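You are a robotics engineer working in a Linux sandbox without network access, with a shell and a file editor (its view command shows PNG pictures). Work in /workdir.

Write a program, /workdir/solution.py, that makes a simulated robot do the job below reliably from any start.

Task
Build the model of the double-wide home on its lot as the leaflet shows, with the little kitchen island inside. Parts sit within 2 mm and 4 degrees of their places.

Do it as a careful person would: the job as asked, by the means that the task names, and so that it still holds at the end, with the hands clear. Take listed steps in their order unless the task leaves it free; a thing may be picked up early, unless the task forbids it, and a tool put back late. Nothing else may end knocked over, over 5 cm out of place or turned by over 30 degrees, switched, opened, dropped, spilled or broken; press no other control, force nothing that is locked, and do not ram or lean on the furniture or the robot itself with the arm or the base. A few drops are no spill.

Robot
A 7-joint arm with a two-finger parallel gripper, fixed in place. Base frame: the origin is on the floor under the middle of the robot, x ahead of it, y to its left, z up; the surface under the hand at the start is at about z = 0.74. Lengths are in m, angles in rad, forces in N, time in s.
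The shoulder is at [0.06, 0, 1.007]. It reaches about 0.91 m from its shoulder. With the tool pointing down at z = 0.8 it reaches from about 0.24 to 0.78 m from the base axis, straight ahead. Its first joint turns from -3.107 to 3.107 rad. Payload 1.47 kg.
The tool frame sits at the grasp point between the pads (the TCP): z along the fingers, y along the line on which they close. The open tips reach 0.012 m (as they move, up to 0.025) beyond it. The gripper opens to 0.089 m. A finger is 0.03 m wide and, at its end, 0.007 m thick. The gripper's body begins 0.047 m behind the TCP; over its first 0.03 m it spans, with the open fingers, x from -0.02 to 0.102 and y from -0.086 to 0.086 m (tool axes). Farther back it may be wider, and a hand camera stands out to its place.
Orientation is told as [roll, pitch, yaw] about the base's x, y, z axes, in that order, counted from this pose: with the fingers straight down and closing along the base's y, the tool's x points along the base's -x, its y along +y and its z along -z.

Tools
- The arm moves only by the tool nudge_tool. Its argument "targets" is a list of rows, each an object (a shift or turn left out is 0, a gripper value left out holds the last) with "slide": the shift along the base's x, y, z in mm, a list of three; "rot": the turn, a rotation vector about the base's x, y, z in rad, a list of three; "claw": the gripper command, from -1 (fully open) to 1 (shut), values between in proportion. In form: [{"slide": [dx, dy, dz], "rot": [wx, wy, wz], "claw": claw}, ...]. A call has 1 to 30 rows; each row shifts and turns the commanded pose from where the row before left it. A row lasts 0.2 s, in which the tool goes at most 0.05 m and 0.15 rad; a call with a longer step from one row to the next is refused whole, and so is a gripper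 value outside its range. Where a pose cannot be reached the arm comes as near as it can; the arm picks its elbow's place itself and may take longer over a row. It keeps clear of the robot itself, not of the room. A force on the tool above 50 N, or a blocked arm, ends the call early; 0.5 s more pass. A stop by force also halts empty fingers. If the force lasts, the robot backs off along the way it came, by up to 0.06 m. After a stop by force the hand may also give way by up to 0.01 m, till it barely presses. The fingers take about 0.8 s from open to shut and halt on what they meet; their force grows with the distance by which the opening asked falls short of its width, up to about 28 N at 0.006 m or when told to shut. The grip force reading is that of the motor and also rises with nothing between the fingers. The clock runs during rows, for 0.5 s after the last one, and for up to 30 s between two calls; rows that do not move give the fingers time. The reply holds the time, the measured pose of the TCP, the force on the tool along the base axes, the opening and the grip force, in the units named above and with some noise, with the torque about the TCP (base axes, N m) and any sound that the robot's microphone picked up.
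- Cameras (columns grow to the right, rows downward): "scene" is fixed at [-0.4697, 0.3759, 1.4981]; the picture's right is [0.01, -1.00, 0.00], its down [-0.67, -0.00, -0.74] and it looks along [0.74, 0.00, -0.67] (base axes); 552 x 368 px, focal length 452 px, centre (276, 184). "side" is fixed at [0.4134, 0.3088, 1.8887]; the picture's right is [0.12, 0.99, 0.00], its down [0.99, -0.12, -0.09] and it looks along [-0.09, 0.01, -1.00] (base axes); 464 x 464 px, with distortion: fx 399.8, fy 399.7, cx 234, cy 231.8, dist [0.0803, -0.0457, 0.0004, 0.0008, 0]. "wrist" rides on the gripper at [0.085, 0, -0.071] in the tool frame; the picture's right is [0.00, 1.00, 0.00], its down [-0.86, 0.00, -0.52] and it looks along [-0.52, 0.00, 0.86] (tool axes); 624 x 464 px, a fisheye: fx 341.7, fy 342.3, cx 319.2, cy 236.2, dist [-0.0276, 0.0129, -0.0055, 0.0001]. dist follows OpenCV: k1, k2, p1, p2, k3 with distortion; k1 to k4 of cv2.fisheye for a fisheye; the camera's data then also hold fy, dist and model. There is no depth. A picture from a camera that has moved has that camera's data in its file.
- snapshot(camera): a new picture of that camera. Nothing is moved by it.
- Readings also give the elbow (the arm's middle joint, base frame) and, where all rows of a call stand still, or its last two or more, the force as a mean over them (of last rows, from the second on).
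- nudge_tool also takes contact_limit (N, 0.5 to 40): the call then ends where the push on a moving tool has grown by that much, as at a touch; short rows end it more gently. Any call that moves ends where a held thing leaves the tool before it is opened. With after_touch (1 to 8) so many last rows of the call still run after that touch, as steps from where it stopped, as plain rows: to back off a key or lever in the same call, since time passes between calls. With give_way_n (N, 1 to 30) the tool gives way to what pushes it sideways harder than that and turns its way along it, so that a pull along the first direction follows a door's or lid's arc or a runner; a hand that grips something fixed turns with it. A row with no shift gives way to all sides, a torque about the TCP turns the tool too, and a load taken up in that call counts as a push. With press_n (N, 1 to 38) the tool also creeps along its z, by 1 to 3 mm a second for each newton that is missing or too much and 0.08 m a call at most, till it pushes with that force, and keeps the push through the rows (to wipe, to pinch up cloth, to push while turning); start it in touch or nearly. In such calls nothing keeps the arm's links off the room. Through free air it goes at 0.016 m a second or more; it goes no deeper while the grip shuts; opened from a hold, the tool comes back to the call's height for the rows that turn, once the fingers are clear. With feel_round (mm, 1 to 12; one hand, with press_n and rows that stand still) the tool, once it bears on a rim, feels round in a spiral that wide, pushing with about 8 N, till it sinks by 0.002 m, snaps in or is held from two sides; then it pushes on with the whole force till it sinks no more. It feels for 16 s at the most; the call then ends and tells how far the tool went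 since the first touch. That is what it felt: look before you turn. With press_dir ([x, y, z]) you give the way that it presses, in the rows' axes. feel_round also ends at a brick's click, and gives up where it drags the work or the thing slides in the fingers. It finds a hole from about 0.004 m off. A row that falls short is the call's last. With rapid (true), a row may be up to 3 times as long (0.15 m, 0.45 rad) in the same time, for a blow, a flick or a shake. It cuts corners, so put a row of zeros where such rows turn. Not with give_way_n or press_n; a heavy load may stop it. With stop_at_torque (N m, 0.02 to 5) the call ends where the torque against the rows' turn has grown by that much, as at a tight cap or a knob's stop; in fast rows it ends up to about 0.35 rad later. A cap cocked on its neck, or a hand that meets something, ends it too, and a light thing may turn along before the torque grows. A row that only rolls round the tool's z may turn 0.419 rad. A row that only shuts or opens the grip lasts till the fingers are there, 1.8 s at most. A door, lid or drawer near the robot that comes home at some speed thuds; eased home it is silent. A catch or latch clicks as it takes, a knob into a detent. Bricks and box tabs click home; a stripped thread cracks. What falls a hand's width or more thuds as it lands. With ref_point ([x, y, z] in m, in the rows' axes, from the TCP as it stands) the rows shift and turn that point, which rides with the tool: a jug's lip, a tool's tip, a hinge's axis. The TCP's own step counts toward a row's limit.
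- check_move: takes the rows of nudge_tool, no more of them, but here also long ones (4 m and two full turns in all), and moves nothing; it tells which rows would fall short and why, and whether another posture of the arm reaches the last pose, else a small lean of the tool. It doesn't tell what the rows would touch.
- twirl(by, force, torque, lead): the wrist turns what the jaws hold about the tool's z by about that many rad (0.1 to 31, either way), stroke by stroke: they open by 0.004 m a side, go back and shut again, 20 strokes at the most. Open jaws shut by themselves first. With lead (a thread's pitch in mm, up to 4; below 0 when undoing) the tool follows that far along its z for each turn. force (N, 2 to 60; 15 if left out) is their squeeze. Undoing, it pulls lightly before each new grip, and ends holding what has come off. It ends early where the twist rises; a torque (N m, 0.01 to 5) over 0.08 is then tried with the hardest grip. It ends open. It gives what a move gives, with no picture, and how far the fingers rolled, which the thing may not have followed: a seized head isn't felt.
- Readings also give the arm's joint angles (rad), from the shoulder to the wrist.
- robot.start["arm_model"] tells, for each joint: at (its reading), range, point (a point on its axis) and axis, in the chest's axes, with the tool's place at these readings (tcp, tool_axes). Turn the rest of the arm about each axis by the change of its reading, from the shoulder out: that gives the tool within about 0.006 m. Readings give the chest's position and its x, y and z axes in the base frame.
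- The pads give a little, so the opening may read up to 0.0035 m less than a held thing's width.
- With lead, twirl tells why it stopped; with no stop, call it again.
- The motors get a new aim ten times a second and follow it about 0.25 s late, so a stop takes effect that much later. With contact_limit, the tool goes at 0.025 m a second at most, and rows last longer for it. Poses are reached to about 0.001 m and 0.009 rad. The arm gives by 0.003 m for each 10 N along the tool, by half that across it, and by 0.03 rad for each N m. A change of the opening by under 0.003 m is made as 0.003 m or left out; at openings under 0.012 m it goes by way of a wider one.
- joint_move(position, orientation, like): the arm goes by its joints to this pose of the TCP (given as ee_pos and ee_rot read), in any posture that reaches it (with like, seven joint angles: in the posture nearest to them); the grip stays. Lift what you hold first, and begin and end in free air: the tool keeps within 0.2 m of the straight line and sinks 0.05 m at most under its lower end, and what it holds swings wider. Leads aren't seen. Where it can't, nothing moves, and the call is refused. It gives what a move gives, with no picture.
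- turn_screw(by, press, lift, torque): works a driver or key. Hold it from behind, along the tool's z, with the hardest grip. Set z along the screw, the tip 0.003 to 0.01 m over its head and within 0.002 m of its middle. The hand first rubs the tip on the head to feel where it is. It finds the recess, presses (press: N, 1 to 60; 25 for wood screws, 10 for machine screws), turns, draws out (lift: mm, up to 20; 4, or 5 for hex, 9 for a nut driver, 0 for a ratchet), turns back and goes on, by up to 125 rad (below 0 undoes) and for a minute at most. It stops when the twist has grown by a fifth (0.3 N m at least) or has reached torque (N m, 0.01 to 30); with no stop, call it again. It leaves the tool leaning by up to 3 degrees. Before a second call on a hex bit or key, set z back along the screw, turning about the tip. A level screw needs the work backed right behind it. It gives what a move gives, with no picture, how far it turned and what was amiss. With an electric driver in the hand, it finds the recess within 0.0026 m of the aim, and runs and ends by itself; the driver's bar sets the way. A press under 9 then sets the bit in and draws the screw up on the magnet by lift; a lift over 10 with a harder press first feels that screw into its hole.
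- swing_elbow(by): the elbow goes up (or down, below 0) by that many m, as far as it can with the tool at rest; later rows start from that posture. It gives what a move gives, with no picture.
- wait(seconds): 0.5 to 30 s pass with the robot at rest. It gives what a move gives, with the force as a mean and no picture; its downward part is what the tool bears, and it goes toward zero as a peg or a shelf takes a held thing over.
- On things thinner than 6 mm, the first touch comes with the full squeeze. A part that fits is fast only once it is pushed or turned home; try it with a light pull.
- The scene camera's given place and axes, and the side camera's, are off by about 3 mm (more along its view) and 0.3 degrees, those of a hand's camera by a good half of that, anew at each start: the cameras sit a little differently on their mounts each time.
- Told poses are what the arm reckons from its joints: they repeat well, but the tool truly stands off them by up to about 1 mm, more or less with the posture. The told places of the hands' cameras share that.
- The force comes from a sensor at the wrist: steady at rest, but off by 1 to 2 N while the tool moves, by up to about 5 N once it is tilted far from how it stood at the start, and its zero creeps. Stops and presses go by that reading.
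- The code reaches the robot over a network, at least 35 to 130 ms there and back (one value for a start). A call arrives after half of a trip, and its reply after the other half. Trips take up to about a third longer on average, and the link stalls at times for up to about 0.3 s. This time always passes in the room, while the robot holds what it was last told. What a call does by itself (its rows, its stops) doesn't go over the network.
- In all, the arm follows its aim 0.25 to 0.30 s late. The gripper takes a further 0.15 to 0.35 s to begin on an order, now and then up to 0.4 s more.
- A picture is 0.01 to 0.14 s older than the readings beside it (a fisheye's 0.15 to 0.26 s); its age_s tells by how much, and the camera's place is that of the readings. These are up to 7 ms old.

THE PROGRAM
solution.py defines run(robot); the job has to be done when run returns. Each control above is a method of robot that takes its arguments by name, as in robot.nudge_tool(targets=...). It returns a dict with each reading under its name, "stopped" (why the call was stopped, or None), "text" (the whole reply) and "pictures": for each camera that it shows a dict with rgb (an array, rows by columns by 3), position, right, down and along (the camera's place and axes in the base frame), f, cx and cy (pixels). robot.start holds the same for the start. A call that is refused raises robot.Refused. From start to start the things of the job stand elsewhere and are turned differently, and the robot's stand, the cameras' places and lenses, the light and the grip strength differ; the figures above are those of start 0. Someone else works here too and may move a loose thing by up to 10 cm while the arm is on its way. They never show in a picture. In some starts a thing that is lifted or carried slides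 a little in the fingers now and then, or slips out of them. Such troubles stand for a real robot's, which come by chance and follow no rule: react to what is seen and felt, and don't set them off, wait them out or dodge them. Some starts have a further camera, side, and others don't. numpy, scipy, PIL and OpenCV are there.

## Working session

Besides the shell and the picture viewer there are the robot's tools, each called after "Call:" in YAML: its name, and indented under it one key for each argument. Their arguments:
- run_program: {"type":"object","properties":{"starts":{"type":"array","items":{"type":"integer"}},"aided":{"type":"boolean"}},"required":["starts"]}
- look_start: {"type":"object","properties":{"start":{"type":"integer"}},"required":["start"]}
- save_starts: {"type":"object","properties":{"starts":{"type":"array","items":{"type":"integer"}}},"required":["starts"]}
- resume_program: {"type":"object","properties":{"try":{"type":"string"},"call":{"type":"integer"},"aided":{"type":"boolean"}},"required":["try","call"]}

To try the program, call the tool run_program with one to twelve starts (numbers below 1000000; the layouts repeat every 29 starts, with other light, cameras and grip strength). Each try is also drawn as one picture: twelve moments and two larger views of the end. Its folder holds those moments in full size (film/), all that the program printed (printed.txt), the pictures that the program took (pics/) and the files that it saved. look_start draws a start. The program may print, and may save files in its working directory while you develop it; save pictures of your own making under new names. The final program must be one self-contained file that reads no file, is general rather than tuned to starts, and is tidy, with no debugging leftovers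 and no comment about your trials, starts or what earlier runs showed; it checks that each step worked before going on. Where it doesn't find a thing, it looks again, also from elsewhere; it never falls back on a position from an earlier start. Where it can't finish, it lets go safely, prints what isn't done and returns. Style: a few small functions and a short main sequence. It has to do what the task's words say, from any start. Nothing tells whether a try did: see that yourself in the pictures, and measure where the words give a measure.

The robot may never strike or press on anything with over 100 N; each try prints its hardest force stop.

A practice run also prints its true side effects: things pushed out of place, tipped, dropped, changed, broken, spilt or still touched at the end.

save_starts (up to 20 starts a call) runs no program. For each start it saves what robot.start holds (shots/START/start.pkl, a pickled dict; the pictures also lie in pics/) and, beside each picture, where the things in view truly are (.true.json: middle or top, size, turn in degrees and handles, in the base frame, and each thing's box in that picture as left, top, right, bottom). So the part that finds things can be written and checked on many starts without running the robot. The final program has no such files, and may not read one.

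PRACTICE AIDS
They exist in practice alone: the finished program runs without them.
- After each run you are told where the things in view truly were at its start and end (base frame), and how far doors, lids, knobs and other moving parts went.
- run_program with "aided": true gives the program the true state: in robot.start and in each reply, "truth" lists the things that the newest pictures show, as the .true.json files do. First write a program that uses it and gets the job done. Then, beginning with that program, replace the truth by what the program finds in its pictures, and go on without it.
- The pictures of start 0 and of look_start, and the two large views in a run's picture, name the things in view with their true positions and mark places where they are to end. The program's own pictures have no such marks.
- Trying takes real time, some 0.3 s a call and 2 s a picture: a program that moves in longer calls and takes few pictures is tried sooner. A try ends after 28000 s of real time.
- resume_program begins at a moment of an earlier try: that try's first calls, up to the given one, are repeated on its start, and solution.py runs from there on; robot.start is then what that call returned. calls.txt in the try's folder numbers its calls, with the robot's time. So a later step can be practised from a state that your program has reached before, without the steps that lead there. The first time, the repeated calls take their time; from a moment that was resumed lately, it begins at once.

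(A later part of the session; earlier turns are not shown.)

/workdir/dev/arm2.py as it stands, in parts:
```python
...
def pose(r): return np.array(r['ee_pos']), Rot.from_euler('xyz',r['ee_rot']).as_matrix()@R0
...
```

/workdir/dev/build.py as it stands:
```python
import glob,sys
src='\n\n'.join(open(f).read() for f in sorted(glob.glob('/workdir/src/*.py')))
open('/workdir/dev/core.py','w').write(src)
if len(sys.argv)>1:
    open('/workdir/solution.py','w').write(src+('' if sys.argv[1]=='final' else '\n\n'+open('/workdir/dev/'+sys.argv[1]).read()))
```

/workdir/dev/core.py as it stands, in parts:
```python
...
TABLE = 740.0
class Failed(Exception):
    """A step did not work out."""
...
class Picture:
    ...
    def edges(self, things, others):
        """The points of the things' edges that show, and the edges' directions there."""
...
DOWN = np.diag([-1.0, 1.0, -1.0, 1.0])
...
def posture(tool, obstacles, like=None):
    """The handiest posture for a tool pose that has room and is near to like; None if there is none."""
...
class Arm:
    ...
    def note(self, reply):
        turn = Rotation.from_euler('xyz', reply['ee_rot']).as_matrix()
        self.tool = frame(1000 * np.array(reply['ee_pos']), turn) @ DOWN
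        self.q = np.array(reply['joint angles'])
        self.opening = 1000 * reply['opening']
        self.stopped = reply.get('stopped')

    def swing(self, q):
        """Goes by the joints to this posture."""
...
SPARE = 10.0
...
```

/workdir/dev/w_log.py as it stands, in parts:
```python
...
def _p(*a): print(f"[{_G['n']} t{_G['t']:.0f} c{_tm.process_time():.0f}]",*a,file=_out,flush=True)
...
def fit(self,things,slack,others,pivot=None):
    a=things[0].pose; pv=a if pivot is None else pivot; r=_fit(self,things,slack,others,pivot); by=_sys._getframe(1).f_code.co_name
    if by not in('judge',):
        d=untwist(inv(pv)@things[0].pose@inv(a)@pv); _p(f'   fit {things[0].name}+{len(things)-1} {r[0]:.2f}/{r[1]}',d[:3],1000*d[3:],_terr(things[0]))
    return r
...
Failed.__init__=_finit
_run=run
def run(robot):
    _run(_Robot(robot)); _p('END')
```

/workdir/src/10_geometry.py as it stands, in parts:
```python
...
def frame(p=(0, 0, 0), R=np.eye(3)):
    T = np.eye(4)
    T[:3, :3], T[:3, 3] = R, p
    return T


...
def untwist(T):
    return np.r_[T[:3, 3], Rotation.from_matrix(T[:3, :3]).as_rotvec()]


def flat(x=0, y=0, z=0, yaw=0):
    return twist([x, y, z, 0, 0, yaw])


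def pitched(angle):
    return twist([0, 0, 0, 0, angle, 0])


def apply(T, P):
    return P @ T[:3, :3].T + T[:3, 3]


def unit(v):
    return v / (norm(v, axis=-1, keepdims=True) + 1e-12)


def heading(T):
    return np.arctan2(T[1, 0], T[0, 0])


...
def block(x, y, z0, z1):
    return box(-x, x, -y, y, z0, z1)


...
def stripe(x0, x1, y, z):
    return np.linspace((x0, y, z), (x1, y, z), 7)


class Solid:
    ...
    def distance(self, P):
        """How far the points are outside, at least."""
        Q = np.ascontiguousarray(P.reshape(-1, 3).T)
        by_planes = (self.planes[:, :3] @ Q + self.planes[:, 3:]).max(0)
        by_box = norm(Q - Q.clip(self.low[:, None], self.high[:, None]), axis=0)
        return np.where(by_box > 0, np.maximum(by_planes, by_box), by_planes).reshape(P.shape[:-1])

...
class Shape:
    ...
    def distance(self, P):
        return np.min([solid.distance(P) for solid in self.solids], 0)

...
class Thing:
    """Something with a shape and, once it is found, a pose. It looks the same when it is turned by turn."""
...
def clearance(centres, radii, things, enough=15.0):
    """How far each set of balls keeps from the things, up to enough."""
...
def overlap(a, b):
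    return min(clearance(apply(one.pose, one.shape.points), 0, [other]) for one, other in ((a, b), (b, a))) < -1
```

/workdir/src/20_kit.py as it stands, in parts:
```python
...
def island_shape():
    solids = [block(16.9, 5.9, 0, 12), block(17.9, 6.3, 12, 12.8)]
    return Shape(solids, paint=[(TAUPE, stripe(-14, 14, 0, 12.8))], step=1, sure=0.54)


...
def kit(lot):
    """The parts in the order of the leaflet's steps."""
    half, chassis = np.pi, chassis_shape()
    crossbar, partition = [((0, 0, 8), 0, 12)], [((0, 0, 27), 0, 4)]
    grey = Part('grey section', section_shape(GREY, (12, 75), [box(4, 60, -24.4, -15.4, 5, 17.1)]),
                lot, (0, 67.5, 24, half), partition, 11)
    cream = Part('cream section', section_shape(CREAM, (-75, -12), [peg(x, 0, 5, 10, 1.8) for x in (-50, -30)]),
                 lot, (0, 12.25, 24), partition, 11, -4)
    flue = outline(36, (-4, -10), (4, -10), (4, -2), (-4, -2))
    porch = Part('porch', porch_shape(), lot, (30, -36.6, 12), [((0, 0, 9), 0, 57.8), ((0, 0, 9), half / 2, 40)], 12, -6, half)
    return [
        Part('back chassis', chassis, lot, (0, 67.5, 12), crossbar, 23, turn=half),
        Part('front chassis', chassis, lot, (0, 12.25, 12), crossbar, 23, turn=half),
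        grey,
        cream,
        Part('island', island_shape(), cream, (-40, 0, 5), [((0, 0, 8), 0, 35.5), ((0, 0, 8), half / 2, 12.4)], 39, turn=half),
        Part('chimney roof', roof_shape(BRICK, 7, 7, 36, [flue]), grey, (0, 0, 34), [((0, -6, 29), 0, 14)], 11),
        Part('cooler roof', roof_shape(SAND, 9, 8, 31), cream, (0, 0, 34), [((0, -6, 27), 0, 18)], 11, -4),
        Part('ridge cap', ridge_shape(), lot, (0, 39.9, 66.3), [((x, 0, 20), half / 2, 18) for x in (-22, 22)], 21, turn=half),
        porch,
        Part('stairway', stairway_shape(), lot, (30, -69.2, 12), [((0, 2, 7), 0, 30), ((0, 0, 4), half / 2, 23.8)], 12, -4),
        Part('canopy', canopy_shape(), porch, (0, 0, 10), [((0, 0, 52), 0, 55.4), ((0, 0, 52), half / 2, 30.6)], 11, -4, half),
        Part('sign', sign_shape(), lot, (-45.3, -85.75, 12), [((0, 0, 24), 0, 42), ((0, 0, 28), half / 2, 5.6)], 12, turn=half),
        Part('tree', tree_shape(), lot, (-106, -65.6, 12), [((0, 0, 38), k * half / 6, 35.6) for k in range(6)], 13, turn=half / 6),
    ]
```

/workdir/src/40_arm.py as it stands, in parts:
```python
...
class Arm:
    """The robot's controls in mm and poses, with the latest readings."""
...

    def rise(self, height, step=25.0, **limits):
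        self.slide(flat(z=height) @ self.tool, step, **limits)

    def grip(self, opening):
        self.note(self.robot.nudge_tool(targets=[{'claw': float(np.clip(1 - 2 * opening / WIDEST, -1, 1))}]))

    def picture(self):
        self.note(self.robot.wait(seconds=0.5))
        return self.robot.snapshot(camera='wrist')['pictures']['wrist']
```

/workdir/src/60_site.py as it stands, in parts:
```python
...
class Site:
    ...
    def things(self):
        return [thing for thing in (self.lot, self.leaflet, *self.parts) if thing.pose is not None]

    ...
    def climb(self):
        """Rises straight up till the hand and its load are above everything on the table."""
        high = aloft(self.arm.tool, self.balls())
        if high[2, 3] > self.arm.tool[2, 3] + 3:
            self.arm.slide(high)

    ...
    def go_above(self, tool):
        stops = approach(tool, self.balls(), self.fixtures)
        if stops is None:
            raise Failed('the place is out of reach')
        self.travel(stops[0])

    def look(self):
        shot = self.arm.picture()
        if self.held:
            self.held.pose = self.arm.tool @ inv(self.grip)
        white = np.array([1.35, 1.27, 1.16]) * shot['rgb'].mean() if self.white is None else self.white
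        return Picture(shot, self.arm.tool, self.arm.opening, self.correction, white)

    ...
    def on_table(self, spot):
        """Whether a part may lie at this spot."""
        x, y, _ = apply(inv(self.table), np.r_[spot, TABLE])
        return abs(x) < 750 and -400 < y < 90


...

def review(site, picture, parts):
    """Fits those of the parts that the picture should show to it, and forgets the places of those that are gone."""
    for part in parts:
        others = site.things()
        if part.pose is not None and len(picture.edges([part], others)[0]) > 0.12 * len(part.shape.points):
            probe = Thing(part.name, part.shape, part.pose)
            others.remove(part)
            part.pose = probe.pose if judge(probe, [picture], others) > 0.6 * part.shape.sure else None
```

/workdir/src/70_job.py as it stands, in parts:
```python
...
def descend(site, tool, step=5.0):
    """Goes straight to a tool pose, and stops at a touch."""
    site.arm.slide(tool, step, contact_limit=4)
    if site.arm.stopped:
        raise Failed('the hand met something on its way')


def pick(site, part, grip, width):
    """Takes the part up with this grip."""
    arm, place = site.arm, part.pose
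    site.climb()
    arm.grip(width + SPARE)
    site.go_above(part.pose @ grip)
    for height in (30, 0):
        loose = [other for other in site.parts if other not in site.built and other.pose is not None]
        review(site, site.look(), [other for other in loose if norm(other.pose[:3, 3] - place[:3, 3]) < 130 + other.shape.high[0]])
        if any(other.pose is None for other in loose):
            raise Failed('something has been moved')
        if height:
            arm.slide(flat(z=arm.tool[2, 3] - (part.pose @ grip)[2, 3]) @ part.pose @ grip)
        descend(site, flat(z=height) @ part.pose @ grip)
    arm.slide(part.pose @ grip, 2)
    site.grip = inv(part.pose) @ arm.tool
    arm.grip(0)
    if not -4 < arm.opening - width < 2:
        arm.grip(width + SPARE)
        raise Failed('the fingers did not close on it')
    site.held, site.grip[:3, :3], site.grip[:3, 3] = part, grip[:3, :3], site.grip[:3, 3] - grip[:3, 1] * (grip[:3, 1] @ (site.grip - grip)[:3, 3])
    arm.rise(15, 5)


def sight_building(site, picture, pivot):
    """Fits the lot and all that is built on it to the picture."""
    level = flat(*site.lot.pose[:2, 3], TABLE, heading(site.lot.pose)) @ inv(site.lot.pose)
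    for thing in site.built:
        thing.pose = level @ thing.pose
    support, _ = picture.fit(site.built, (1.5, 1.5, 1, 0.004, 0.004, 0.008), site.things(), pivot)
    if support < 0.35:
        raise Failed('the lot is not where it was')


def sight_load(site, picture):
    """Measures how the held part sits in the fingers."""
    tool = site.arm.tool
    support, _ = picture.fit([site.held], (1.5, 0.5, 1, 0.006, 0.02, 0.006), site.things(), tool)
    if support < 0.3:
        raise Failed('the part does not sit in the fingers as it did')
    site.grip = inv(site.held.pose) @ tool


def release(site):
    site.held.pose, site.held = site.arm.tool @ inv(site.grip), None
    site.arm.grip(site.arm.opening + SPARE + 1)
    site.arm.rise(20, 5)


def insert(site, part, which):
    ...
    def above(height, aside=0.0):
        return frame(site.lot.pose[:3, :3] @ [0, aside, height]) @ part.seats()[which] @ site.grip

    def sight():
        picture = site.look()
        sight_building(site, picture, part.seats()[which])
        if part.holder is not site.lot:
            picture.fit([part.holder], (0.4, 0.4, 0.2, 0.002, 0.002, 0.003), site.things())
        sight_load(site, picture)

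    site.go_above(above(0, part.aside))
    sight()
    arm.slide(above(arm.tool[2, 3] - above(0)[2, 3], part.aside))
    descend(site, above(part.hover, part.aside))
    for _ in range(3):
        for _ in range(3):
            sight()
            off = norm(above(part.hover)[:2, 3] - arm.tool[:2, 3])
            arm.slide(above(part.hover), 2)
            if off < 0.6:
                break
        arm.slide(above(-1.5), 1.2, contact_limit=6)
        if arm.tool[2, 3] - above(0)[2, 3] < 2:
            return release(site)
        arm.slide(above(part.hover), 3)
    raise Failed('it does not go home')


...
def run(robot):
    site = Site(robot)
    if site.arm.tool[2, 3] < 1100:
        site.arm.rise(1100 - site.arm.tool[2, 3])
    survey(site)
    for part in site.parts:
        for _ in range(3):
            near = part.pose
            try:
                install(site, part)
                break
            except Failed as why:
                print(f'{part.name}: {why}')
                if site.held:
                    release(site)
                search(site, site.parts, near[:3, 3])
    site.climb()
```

```bash
cd /workdir && python3 - <<'E'
def sub(f,a,b):
    s=open(f).read(); assert a in s,(f,a); open(f,'w').write(s.replace(a,b))
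sub('src/20_kit.py',"solids = [block(16.9, 5.9, 0, 12), block(17.9, 6.3, 12, 12.8)]","solids = [block(16.95, 5.95, 0, 11.5), block(17.95, 6.45, 11.5, 13)]")
sub('src/20_kit.py',"stripe(-14, 14, 0, 12.8)","stripe(-14, 14, 0, 13)")
sub('src/20_kit.py',"0, 35.5), ((0, 0, 8), half / 2, 12.4)]","0, 35.9), ((0, 0, 8), half / 2, 12.9)]")
sub('src/10_geometry.py',"""    return min(clearance(apply(one.pose, one.shape.points), 0, [other]) for one, other in ((a, b), (b, a))) < -1""",
"""    return any(clearance(apply(one.pose, np.vstack([one.shape.points, *(solid.middle for solid in one.shape.solids)])), 0, [other]) < -1
               for one, other in ((a, b), (b, a)))""")
s=open('src/60_site.py').read()
s=s[:s.index('def review(')]+'''def review(site, picture, parts):
    """Fits those of the loose parts that the picture should show to it, and forgets the places of those that are gone."""
    for part in parts:
        if len(picture.edges([part], site.things())[0]) > 0.1 * len(part.shape.points):
            part.pose = flat(*part.pose[:2, 3], TABLE, heading(part.pose))
            slack, pivot = on_table(part, 2)
            if picture.fit([part], slack, site.things(), pivot)[0] < 0.35:
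                part.pose = None
'''
open('src/60_site.py','w').write(s)
s=open('src/70_job.py').read()
old=s[s.index('def pick('):s.index('def sight_building(')]
new='''def pick(site, part, grip, width):
    """Takes the part up with this grip."""
    arm = site.arm
    near = [other for other in site.parts if other not in site.built and other.pose is not None
            and other.shape.distance(apply(inv(other.pose), part.pose[:3, 3])) < 130]
    site.climb()
    arm.grip(width + SPARE)
    site.go_above(part.pose @ grip)
    for height in (30, 0, None):
        review(site, site.look(), near)
        if any(other.pose is None for other in near):
            raise Failed('something has been moved')
        if height:
            arm.slide(flat(z=arm.tool[2, 3] - (part.pose @ grip)[2, 3]) @ part.pose @ grip)
        if height is not None:
            descend(site, flat(z=height) @ part.pose @ grip)
    site.grip = grip @ frame((inv(part.pose @ grip) @ arm.tool)[:3, 3] * [1, 0, 1])
    site.grip = site.grip @ pitched(untwist(inv(part.pose @ grip) @ arm.tool)[4])
    arm.grip(0)
    if not -4 < arm.opening - width < 2:
        arm.grip(width + SPARE)
        raise Failed('the fingers did not close on it')
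    site.held = part
    arm.rise(15, 5)


'''
s=s.replace(old,new)
old=s[s.index('def sight_load('):s.index('def release(')]
new='''def sight_load(site, picture):
    """Measures how the held part sits in the fingers, where it may have slid."""
    tool, part = site.arm.tool, site.held
    slid = Thing(part.name, part.shape, part.pose)
    others = [thing for thing in site.things() if thing is not part]
    support = picture.fit([part], (0.3, 0.4, 0.08, 0.003, 0.001, 0.003), others, tool)[0]
    better = picture.fit([slid], (3, 0.4, 3, 0.003, 0.06, 0.003), others, tool)[0]
    if max(support, better) < 0.4:
        raise Failed('the part does not sit in the fingers as it did')
    site.grip = inv(slid.pose if better > support + 0.15 else part.pose) @ tool


'''
s=s.replace(old,new)
old=s[s.index('    for _ in range(3):\n        for _ in range(3):'):s.index("    raise Failed('it does not go home')")]
new='''    sight()
    for along, across in ((0, 0), (0, 0), (1, 0), (-1, 0), (0, 1), (0, -1), (2, 0), (-2, 0)):
        arm.slide(above(part.hover), 2)
        sight()
        offset = frame(unit(arm.tool[:3, 0] * [1, 1, 0]) * along + arm.tool[:3, 1] * across)
        arm.settle(offset @ above(part.hover - 2))
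        arm.slide(offset @ above(-1.5), 1.2, contact_limit=6)
        if arm.tool[2, 3] - above(0)[2, 3] < 2:
            return release(site)
'''
s=s.replace(old,new)
s=s.replace("""            near = part.pose
            try:""","""            near = part.pose
            if near is None:
                break
            try:""")
open('src/70_job.py','w').write(s)
sub('src/40_arm.py',"""    def rise(self""",'''    def settle(self, goal):
        """Goes to a tool pose near by, as exactly as the arm can."""
        for _ in range(4):
            self.slide(goal, 2)
            if norm((goal - self.tool)[:2, 3]) < 0.35:
                return

    def rise(self''')
sub('dev/w_log.py',"_run=run\n","""_slide=Arm.slide
def slide(self,goal,*a,**k):
    d=untwist(goal@inv(self.tool)); sh=(goal-self.tool)[:3,3]; _slide(self,goal,*a,**k)
    if _sys._getframe(1).f_code.co_name in('settle','insert'): _p('     slide',_sys._getframe(1).f_code.co_name,sh,'left',(goal-self.tool)[:3,3],1000*untwist(goal@inv(self.tool))[3:])
Arm.slide=slide
_run=run
""")
E
python3 dev/build.py w_log.py; cat > dev/tv.sh <<'E'
#!/bin/bash
# tv.sh run [grep pattern]
cat $(ls -d /workdir/runs/$1* | tail -1)/trace.txt | sed 's/stopped in row \([0-9]*\): the force on the tool changed.*/TOUCH\1/; s/truth-est/T/; s/  */ /g; s/\[ /[/g; s/^\[\([0-9]*\) t[0-9]* c[0-9]*\]/\1/' | grep -E "${2:-.}"
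E
chmod +x dev/tv.sh
```

```text
(no output)
```

Call:
run_program:
  starts: [9]
  aided: true

```text
start 9: the program crashed; ended at 255 s after 166 calls; force stops 0; side effects: none; picture: runs/013_start9/film.png
truly, at the start (base frame, m): model lot middle [0.405, 0.047, 0.755], turned -90.0 degrees; model chassis middle [0.383, 0.232, 0.746], turned 2.0 degrees; model chassis middle [0.413, 0.343, 0.746], turned 1.0 degrees; cream model section middle [0.335, 0.483, 0.76], turned -57.0 degrees; grey model section middle [0.482, 0.557, 0.76], turned 75.0 degrees; model island middle [0.457, 0.286, 0.746], turned 21.0 degrees; cooler roof middle [0.402, -0.154, 0.755], turned -7.0 degrees; chimney roof middle [0.42, -0.255, 0.758], turned -8.0 degrees; ridge cap middle [0.395, -0.353, 0.752], turned 5.0 degrees; model porch middle [0.585, 0.514, 0.748], turned -31.0 degrees; model stairway middle [0.467, 0.404, 0.746], turned 164.0 degrees; porch canopy middle [0.615, -0.316, 0.768], turned 95.0 degrees; model tree middle [0.595, -0.21, 0.778], turned -92.0 degrees; yard sign middle [0.542, -0.363, 0.758], turned 170.0 degrees; model leaflet middle [0.583, 0.06, 0.89], turned -89.0 degrees; wide window middle [0.706, 0.1, 1.085], slid to -0.0 (shut 0.0, open 0.3)
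truly, at the end (base frame, m): model lot middle [0.405, 0.047, 0.755], turned -90.0 degrees; model chassis middle [0.473, 0.047, 0.758], turned -90.0 degrees; model chassis middle [0.417, 0.047, 0.758], turned -90.0 degrees; cream model section middle [0.335, 0.483, 0.76], turned -54.0 degrees; grey model section middle [0.472, 0.047, 0.784], turned 90.0 degrees; model island middle [0.457, 0.286, 0.746], turned 21.0 degrees; cooler roof middle [0.402, -0.154, 0.755], turned -7.0 degrees; chimney roof middle [0.42, -0.255, 0.758], turned -8.0 degrees; ridge cap middle [0.395, -0.353, 0.752], turned 5.0 degrees; model porch middle [0.585, 0.514, 0.748], turned -31.0 degrees; model stairway middle [0.467, 0.404, 0.746], turned 164.0 degrees; porch canopy middle [0.615, -0.316, 0.768], turned 95.0 degrees; model tree middle [0.595, -0.21, 0.778], turned -92.0 degrees; yard sign middle [0.542, -0.363, 0.758], turned 170.0 degrees; model leaflet middle [0.583, 0.06, 0.89], turned -89.0 degrees; wide window middle [0.706, 0.1, 1.085], slid to -0.0 (shut 0.0, open 0.3)
truly, parts that move: wide window slides from 0 (shut) to 300 (open) mm: -0 at the start, -0 to -0 on the way, -0 at the end
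cream section: the part does not sit in the fingers as it did
cream section: something has been moved
Traceback (most recent call last):
  File "solution.py", line 1261, in run
    _run(_Robot(robot)); _p('END')
    ~~~~^^^^^^^^^^^^^^^
  File "solution.py", line 1182, in run
    install(site, part)
    ~~~~~~~^^^^^^^^^^^^
  File "solution.py", line 1157, in install
    cost, grip, width, seat = plan(part, part.seats(), site.things() + site.fixtures)
                                         ~~~~~~~~~~^^
  File "solution.py", line 307, in seats
    return [self.holder.pose @ self.seat @ flat(yaw=yaw) for yaw in np.arange(0, 6.28, self.turn)]
            ~~~~~~~~~~~~~~~~~^~~~~~~~~~~
ValueError: matmul: Input operand 0 does not have enough dimensions (has 0, gufunc core with signature (n?,k),(k,m?)->(n?,m?) requires 1)
```

```bash
cd /workdir; dev/tv.sh 013 | tail -42 | cut -c1-140; dev/tv.sh 013 slide
```

```text
125 fit grey section+0 0.41/714 [0.94 -0.34 0.04] [-1.15 0.41 2.21] T [0.19 0.92 -5.64] yaw -0.0 tilt 1
125 fit grey section+0 0.85/731 [-0.06 -0.21 5.97] [-4.17 25.39 -0.11] T [-0.18 0.72 0.27] yaw -0.2 tilt 1
126 slide insert [-0.56 0.17 6.52] left [0.94 -0.03 1.12] [-0.86 -2.47 0.91]
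128 look 26 sight
128 fit lot+2 0.81/1203 [-0.07 -0.12 0.2 ] [-3.47 -2.31 -0.42] T [-0.24 0.64 0.03] yaw -0.0 tilt 0
128 fit grey section+0 0.85/725 [-0.52 0.04 -0.17] [-0.13 0.21 -1. ] T [0.21 0.77 -0.22] yaw 0.1 tilt 0
128 fit grey section+0 0.85/725 [-0.49 0.02 -0.27] [-0.36 0.83 -0.81] T [0.26 0.79 -0.31] yaw 0.1 tilt 0
129 slide settle [0.78 0.08 -1.01] left [-0.92 0.08 -0.91] [-0.54 -1.03 1.51]
130 slide settle [-0.92 0.08 -0.91] left [0.78 -0.02 0.79] [-0.54 -1.03 1.51]
131 slide settle [0.78 -0.02 0.79] left [-1.02 -0.02 -0.21] [-0.54 -1.03 1.51]
132 slide settle [-1.02 -0.02 -0.21] left [0.18 -0.42 0.19] [1.46 3.97 -4.43]
133 nudge [0.22 -0.4 -10.31] -> [471.5 46.6 817.8] F [-0.4 0.1 -0.2] op 3.8 
133 slide insert [0.22 -0.4 -10.31] left [0.22 -0.1 -1.61] [1.46 3.97 -4.43]
134 nudge [0 0 0] 0.6666666666666666 -> [471.4 46.7 816.4] F [-0.7 0.1 0.3] op 14.7 
137 look 27 check_seat
137 fit lot+2 0.80/1211 [-0.14 0.13 0.19] [-5.93 -2.53 0.89] T [-0.22 0.79 0.22] yaw -0.1 tilt 0
137 fit grey section+0 0.82/831 [-0.04 0.27 -0.27] [5.96 2.33 1.64] T [-0.4 0.77 0.08] yaw -0.2 tilt 0
137 PLAN cream section 0.8 w4 at [0. 0. 47.65] pitch 0 head 90
139 nudge [0 0 0] 0.6846846846846847 -> [471.2 46.3 880.8] F [-0.7 0. 0.1] op 14.7 
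144 look 28 pick
144 fit cream section+0 0.86/946 [0.18 0.1 -0.42] [3.73 -0.38 1.81] T [-0.3 0.61 0.42] yaw 0.1 tilt 0
146 nudge [-0.3 0.04 -63.47] -> [335.1 482.2 816.6] F [-0.6 0.1 0.3] op 14.7 
148 look 29 pick
148 fit cream section+0 0.85/811 [-0.05 -0.1 -0.16] [3.65 -1.39 -0.22] T [-0.17 0.61 0.16] yaw 0.1 tilt 0
149 nudge [-0.03 0.07 -29.4 ] -> [335.4 482.1 788. ] F [-0.7 0.1 0.3] op 14.7 
151 look 30 pick
151 fit cream section+0 0.84/751 [0.08 -0.08 -0.16] [2.26 -1.13 -0.22] T [-0.18 0.71 0.16] yaw 0.1 tilt 0
152 nudge [0 0 0] 1.0 -> [335.3 482.2 788.1] F [-1. 0. 0.6] op 3.8 
154 nudge [0. 0. 102.92] -> [335.4 481.7 881.6] F [-0.7 -0.1 0.1] op 0.0 stopped in row 4: the held thing left the tool; the commanded pose 
157 look 31 sight
157 fit lot+3 0.85/1839 [0.53 -0.34 -0.59] [2.23 3.4 0.74] T [0.01 1.25 0.62] yaw -0.1 tilt 0
157 fit cream section+0 0.23/723 [-0.23 0.22 -0. ] [-1.89 -0.07 0.33] T [-77.86 436.68 -117.04] yaw 35.8 tilt 0
157 fit cream section+0 0.28/719 [-4.19 -0.01 5.57] [0.51 87.25 2.04] T [-76.43 436.38 -111.54] yaw 35.9 tilt 0
157 FAILED the part does not sit in the fingers as it did
158 nudge [0 0 0] 0.7522522522522522 -> [413.1 46.6 905.3] F [-0.5 0. 0.4] op 10.9 
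159 PLAN cream section 0.8 w4 at [0. 0. 41.65] pitch 0 head 90
160 nudge [0 0 0] 0.6846846846846847 -> [412.8 46.1 925.7] F [-0.6 0. 0.3] op 14.1 
163 look 32 pick
163 fit cream section+0 0.22/380 [-3.42 3.89 -0.83] [-0.06 0.99 -11.49] T [-82.11 432.98 0.83] yaw 36.5 tilt 0
163 FAILED something has been moved
166 look 33 look_at
166 identify cream section - 
52 slide insert [-1.11 0.16 -0. ] left [0.29 0.06 -0. ] [1.88 1.35 -2.19]
56 slide insert [0.35 -0.02 -0.67] left [0.35 -0.02 -0.67] [0.26 2.32 -1.19]
59 slide settle [0.43 0.13 -2.71] left [0.03 -0.57 0.79] [-0.57 2.1 -3.6 ]
60 slide settle [0.03 -0.57 0.79] left [0.03 0.73 -0.51] [-6.57 -3.88 7.45]
61 slide settle [0.03 0.73 -0.51] left [0.13 0.33 -0.11] [6.45 -4.88 -3.66]
62 slide insert [0.13 0.32 -22.61] left [-0.07 0.12 -1.51] [1.44 1.1 0.39]
86 slide insert [-0.34 -0.42 -0. ] left [0.76 0.08 0.1 ] [3.93 8.66 -2.26]
90 slide insert [0.29 0.08 -0.84] left [0.39 -0.12 0.76] [-3.51 -1.9 -4.51]
93 slide settle [0.35 -0.03 -1.34] left [-0.25 0.97 -0.24] [-2.97 -1.95 -3.31]
94 slide settle [-0.25 0.97 -0.24] left [-0.35 -0.63 -0.14] [11.02 -2.02 5.89]
95 slide settle [-0.35 -0.63 -0.14] left [0.15 0.17 -0.14] [-2.97 -1.95 -3.31]
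96 slide insert [0.13 0.22 -22.64] left [0.03 -0.18 -1.34] [-0.97 -1.96 -2.31]
122 slide insert [-1.33 0.6 -0. ] left [-0.23 -0.1 -0.4 ] [-5.89 -2.16 -3.43]
126 slide insert [-0.56 0.17 6.52] left [0.94 -0.03 1.12] [-0.86 -2.47 0.91]
129 slide settle [0.78 0.08 -1.01] left [-0.92 0.08 -0.91] [-0.54 -1.03 1.51]
130 slide settle [-0.92 0.08 -0.91] left [0.78 -0.02 0.79] [-0.54 -1.03 1.51]
131 slide settle [0.78 -0.02 0.79] left [-1.02 -0.02 -0.21] [-0.54 -1.03 1.51]
132 slide settle [-1.02 -0.02 -0.21] left [0.18 -0.42 0.19] [1.46 3.97 -4.43]
133 slide insert [0.22 -0.4 -10.31] left [0.22 -0.1 -1.61] [1.46 3.97 -4.43]
```

```bash
cd /workdir && grep -h "held thing\|changed by" runs/013_start9/trace.txt | cut -c80-400 | sort | uniq | head -3; cat > dev/s_fine.py <<'E'
def run(robot):
    np.set_printoptions(precision=2,suppress=True,linewidth=170)
    a=Arm(robot); a.rise(1100-a.tool[2,3]); out=open('trace.txt','w'); rng=np.random.default_rng(1)
    for base in (flat(400,30,900,0.1)@DOWN,flat(330,60,880,1.6)@DOWN):
        q=posture(base,[]); 
        for u in np.linspace(a.q,q,4)[1:]: a.swing(u)
        cmd=base.copy()
        def go(tag,d,n=1,r=(0,0,0),still=0,**k):
            nonlocal cmd
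            rows=[{'slide':(np.array(d)/n).tolist(),'rot':(np.array(r)/n).tolist()}]*n+[{}]*still
            a.note(robot.nudge_tool(targets=rows,**k)); cmd=frame(cmd[:3,3]+d,Rotation.from_rotvec(r).as_matrix()@cmd[:3,:3])
            print(tag,np.array(d),'err',(a.tool-cmd)[:3,3],1000*untwist(a.tool@inv(cmd))[3:],file=out,flush=True)
        go('zero',(0,0,0)); go('zero',(0,0,0)); 
        for k in range(3): a.note(robot.wait(seconds=.5)); print('wait',(a.tool-cmd)[:3,3],file=out)
        for d in ((.5,0,0),(.5,0,0),(.5,0,0),(-.5,0,0),(-.5,0,0),(0,.5,0),(0,.5,0),(0,.5,0),(0,-.5,0),(0,-.5,0)): go('small',d)
        for k in range(3):
            go('down',(*rng.normal(size=2).round(1),-6),5); go('up',(0,0,6),2)
        for k in range(3):
            go('downstill',(*rng.normal(size=2).round(1),-6),5,still=8); go('up',(0,0,6),2)
        for k in range(3):
            go('side',(*rng.normal(size=2).round(1),0),1); go('downc',(0,0,-6),5,contact_limit=6); go('up',(0,0,6),2)
E
python3 dev/build.py s_fine.py
```

```text
-0.1  0.1] op 0.0 stopped in row 4: the held thing left the tool; the commanded pose is now the measured one
0.3  0.3] op 12.2 stopped in row 19: the force on the tool changed by as much as was asked; the commanded pose now lies on the row's line, as far along as the tool got
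0.6  0.3] op 12.2 stopped in row 19: the force on the tool changed by as much as was asked; the commanded pose now lies on the row's line, as far along as the tool got
```

Call:
run_program:
  starts: [9]
  aided: true

```text
start 9: the program ran to its end; ended at 103 s after 79 calls; force stops 0; side effects: none; picture: runs/014_start9/film.png
truly, at the start (base frame, m): model lot middle [0.405, 0.047, 0.755], turned -90.0 degrees; model chassis middle [0.383, 0.232, 0.746], turned 2.0 degrees; model chassis middle [0.413, 0.343, 0.746], turned 1.0 degrees; cream model section middle [0.335, 0.483, 0.76], turned -57.0 degrees; grey model section middle [0.482, 0.557, 0.76], turned 75.0 degrees; model island middle [0.457, 0.286, 0.746], turned 21.0 degrees; cooler roof middle [0.402, -0.154, 0.755], turned -7.0 degrees; chimney roof middle [0.42, -0.255, 0.758], turned -8.0 degrees; ridge cap middle [0.395, -0.353, 0.752], turned 5.0 degrees; model porch middle [0.585, 0.514, 0.748], turned -31.0 degrees; model stairway middle [0.467, 0.404, 0.746], turned 164.0 degrees; porch canopy middle [0.615, -0.316, 0.768], turned 95.0 degrees; model tree middle [0.595, -0.21, 0.778], turned -92.0 degrees; yard sign middle [0.542, -0.363, 0.758], turned 170.0 degrees; model leaflet middle [0.583, 0.06, 0.89], turned -89.0 degrees; wide window middle [0.706, 0.1, 1.085], slid to -0.0 (shut 0.0, open 0.3)
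truly, at the end (base frame, m): model lot middle [0.405, 0.047, 0.755], turned -90.0 degrees; model chassis middle [0.383, 0.232, 0.746], turned 2.0 degrees; model chassis middle [0.413, 0.343, 0.746], turned 1.0 degrees; cream model section middle [0.335, 0.483, 0.76], turned -57.0 degrees; grey model section middle [0.482, 0.557, 0.76], turned 75.0 degrees; model island middle [0.457, 0.286, 0.746], turned 21.0 degrees; cooler roof middle [0.402, -0.154, 0.755], turned -7.0 degrees; chimney roof middle [0.42, -0.255, 0.758], turned -8.0 degrees; ridge cap middle [0.395, -0.353, 0.752], turned 5.0 degrees; model porch middle [0.585, 0.514, 0.748], turned -31.0 degrees; model stairway middle [0.467, 0.404, 0.746], turned 164.0 degrees; porch canopy middle [0.615, -0.316, 0.768], turned 95.0 degrees; model tree middle [0.595, -0.21, 0.778], turned -92.0 degrees; yard sign middle [0.542, -0.363, 0.758], turned 170.0 degrees; model leaflet middle [0.583, 0.06, 0.89], turned -89.0 degrees; wide window middle [0.706, 0.1, 1.085], slid to -0.0 (shut 0.0, open 0.3)
truly, parts that move: wide window slides from 0 (shut) to 300 (open) mm: -0 at the start, -0 to -0 on the way, -0 at the end
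```

```bash
cd /workdir && dev/tv.sh 014
```

```text
zero [0 0 0] err [0.3 -0.3 0. ] [0.2 -1.99 -1. ]
zero [0 0 0] err [0.4 -0.3 0.1] [0.2 -1.99 -1. ]
wait [0.4 -0.3 0. ]
wait [0.4 -0.3 0. ]
wait [0.4 -0.3 0. ]
small [0.5 0. 0. ] err [-0.1 -0.3 0. ] [0.2 -1.99 -1. ]
small [0.5 0. 0. ] err [-0.6 -0.3 0.1] [0.2 -1.99 -1. ]
small [0.5 0. 0. ] err [-0.2 0.5 0.2] [0.2 -1.99 -1. ]
small [-0.5 0. 0. ] err [0.2 0.5 0.2] [0.2 -1.99 -1. ]
small [-0.5 0. 0. ] err [0. -0.3 0.1] [0.2 -1.99 -1. ]
small [0. 0.5 0. ] err [0.1 -0.7 0.1] [0.2 -1.99 -1. ]
small [0. 0.5 0. ] err [-0.1 0.2 0.1] [0.2 -1.99 -1. ]
small [0. 0.5 0. ] err [-0.1 -0.4 0.1] [0.2 -1.99 -1. ]
small [0. -0.5 0. ] err [-0.1 0.1 0.1] [0.2 -1.99 -1. ]
small [0. -0.5 0. ] err [-0.1 0.6 0.1] [0.2 -1.99 -1. ]
down [0.3 0.8 -6. ] err [0.3 0.5 0.3] [0.2 -1.99 -1. ]
up [0 0 6] err [0.4 0.6 0.5] [0.4 -3.98 -0. ]
down [0.3 -1.3 -6. ] err [0.8 -0.2 0.4] [0.2 -1.99 0. ]
up [0 0 6] err [0.7 0.1 -0.3] [0.4 -3.98 -0. ]
down [0.9 0.4 -6. ] err [0.2 0.3 -0.1] [0.2 -1.99 0. ]
up [0 0 6] err [1. 0.3 0.3] [0.4 -3.98 -0. ]
downstill [-0.5 0.6 -6. ] err [0.2 -0.4 0.1] [0.2 -1.99 0. ]
up [0 0 6] err [0.8 0.4 0.3] [0.4 -3.98 -0. ]
downstill [0.4 0.3 -6. ] err [0.4 0.1 0. ] [0.2 -1.99 0. ]
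up [0 0 6] err [0.5 0.1 0. ] [0.4 -3.98 -0. ]
downstill [0. 0.5 -6. ] err [0.6 -0.3 -0.1] [0.2 -1.99 0. ]
up [0 0 6] err [1. -0.3 -0.3] [0.4 -3.98 -0. ]
side [-0.7 -0.2 0. ] err [0.7 0.7 -0.3] [0.2 -1.99 0. ]
downc [0 0 -6] err [0.4 0.3 -0.5] [0.2 -1.99 0. ]
up [0 0 6] err [0.5 0.4 0.1] [0.4 -3.98 -0. ]
side [-0.5 0.6 0. ] err [0.4 0.4 -0.1] [0.2 -1.99 0. ]
downc [0 0 -6] err [0.3 0.5 0. ] [0.2 -1.99 0. ]
up [0 0 6] err [0.6 0.3 0.3] [0.4 -3.98 -0. ]
side [0. -0.3 0. ] err [0.5 0.7 0.2] [0.2 -1.99 0. ]
downc [0 0 -6] err [0.3 0.5 0. ] [0.2 -1.99 0. ]
up [0 0 6] err [0.3 -0.1 0.5] [0.4 -3.98 -0. ]
zero [0 0 0] err [0.1 0.1 0.2] [2. 0.06 -3. ]
zero [0 0 0] err [0.1 0.1 0.2] [2. 0.06 -3. ]
wait [0.1 0.1 0.2]
wait [0.1 0.1 0.2]
wait [0.1 0.1 0.2]
small [0.5 0. 0. ] err [-0.4 0.1 0.2] [2. 0.06 -3. ]
small [0.5 0. 0. ] err [-0.1 -0.6 0.2] [2. 0.06 -3. ]
small [0.5 0. 0. ] err [0.3 0.4 0.1] [2. 0.06 -3. ]
small [-0.5 0. 0. ] err [0. -0.6 0.2] [2. 0.06 -3. ]
small [-0.5 0. 0. ] err [0.4 -0.6 0.1] [2. 0.06 -3. ]
small [0. 0.5 0. ] err [-0.2 -0.3 0.1] [2. 0.06 -3. ]
small [0. 0.5 0. ] err [0.3 -0.1 -0.1] [2. 0.06 -3. ]
small [0. 0.5 0. ] err [-0.3 0.2 0.1] [2. 0.06 -3. ]
small [0. -0.5 0. ] err [0.4 0.1 0. ] [2. 0.06 -3. ]
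small [0. -0.5 0. ] err [0.3 0.5 0.1] [2. 0.06 -1. ]
down [-0.8 -0.3 -6. ] err [-0.5 -1. -0.6] [2. 0.06 -3. ]
up [0 0 6] err [-0.6 -0.4 0.4] [2. 0.06 -3. ]
down [0. -0.3 -6. ] err [-0.7 -0.4 0.6] [2. 0.06 -3. ]
up [0 0 6] err [-0.8 -0.3 0.6] [2. 0.06 -3. ]
down [1.3 1. -6. ] err [-0.3 -0.1 0.3] [2. 0.06 -3. ]
up [0 0 6] err [-0.6 -0.4 -0.2] [2. 0.06 -3. ]
downstill [-2.7 -1.9 -6. ] err [0.4 -0.3 0. ] [2. 0.06 -3. ]
up [0 0 6] err [0.2 -0.7 0.4] [2. 0.06 -3. ]
downstill [-0.2 -0.4 -6. ] err [0.3 -0.5 0.1] [2. 0.06 -3. ]
up [0 0 6] err [0.2 -0.5 0.4] [2. 0.06 -3. ]
downstill [0.2 0.2 -6. ] err [0.3 -0.5 0.2] [2. 0.06 -3. ]
up [0 0 6] err [0.4 -0.5 -0.2] [2. 0.06 -3. ]
side [2.1 -1.1 0. ] err [-0.4 -1. -0.4] [2. 0.06 -3. ]
downc [0 0 -6] err [0.5 -0.7 0.1] [2. 0.06 -3. ]
up [0 0 6] err [0.1 -0.8 0. ] [2. 0.06 -3. ]
side [-0.4 2. 0. ] err [0.1 -0.7 0. ] [2. 0.06 -3. ]
downc [0 0 -6] err [0.4 -0.7 0.2] [2. 0.06 -3. ]
up [0 0 6] err [0.1 -0.8 0.5] [2. 0.06 -3. ]
side [0.6 0.7 0. ] err [0.5 -0.7 0.3] [2. 0.06 -3. ]
downc [0 0 -6] err [0.6 -0.7 0.4] [2. 0.06 -3. ]
up [0 0 6] err [0.4 -0.8 -0.4] [2. 0.06 -3. ]
```

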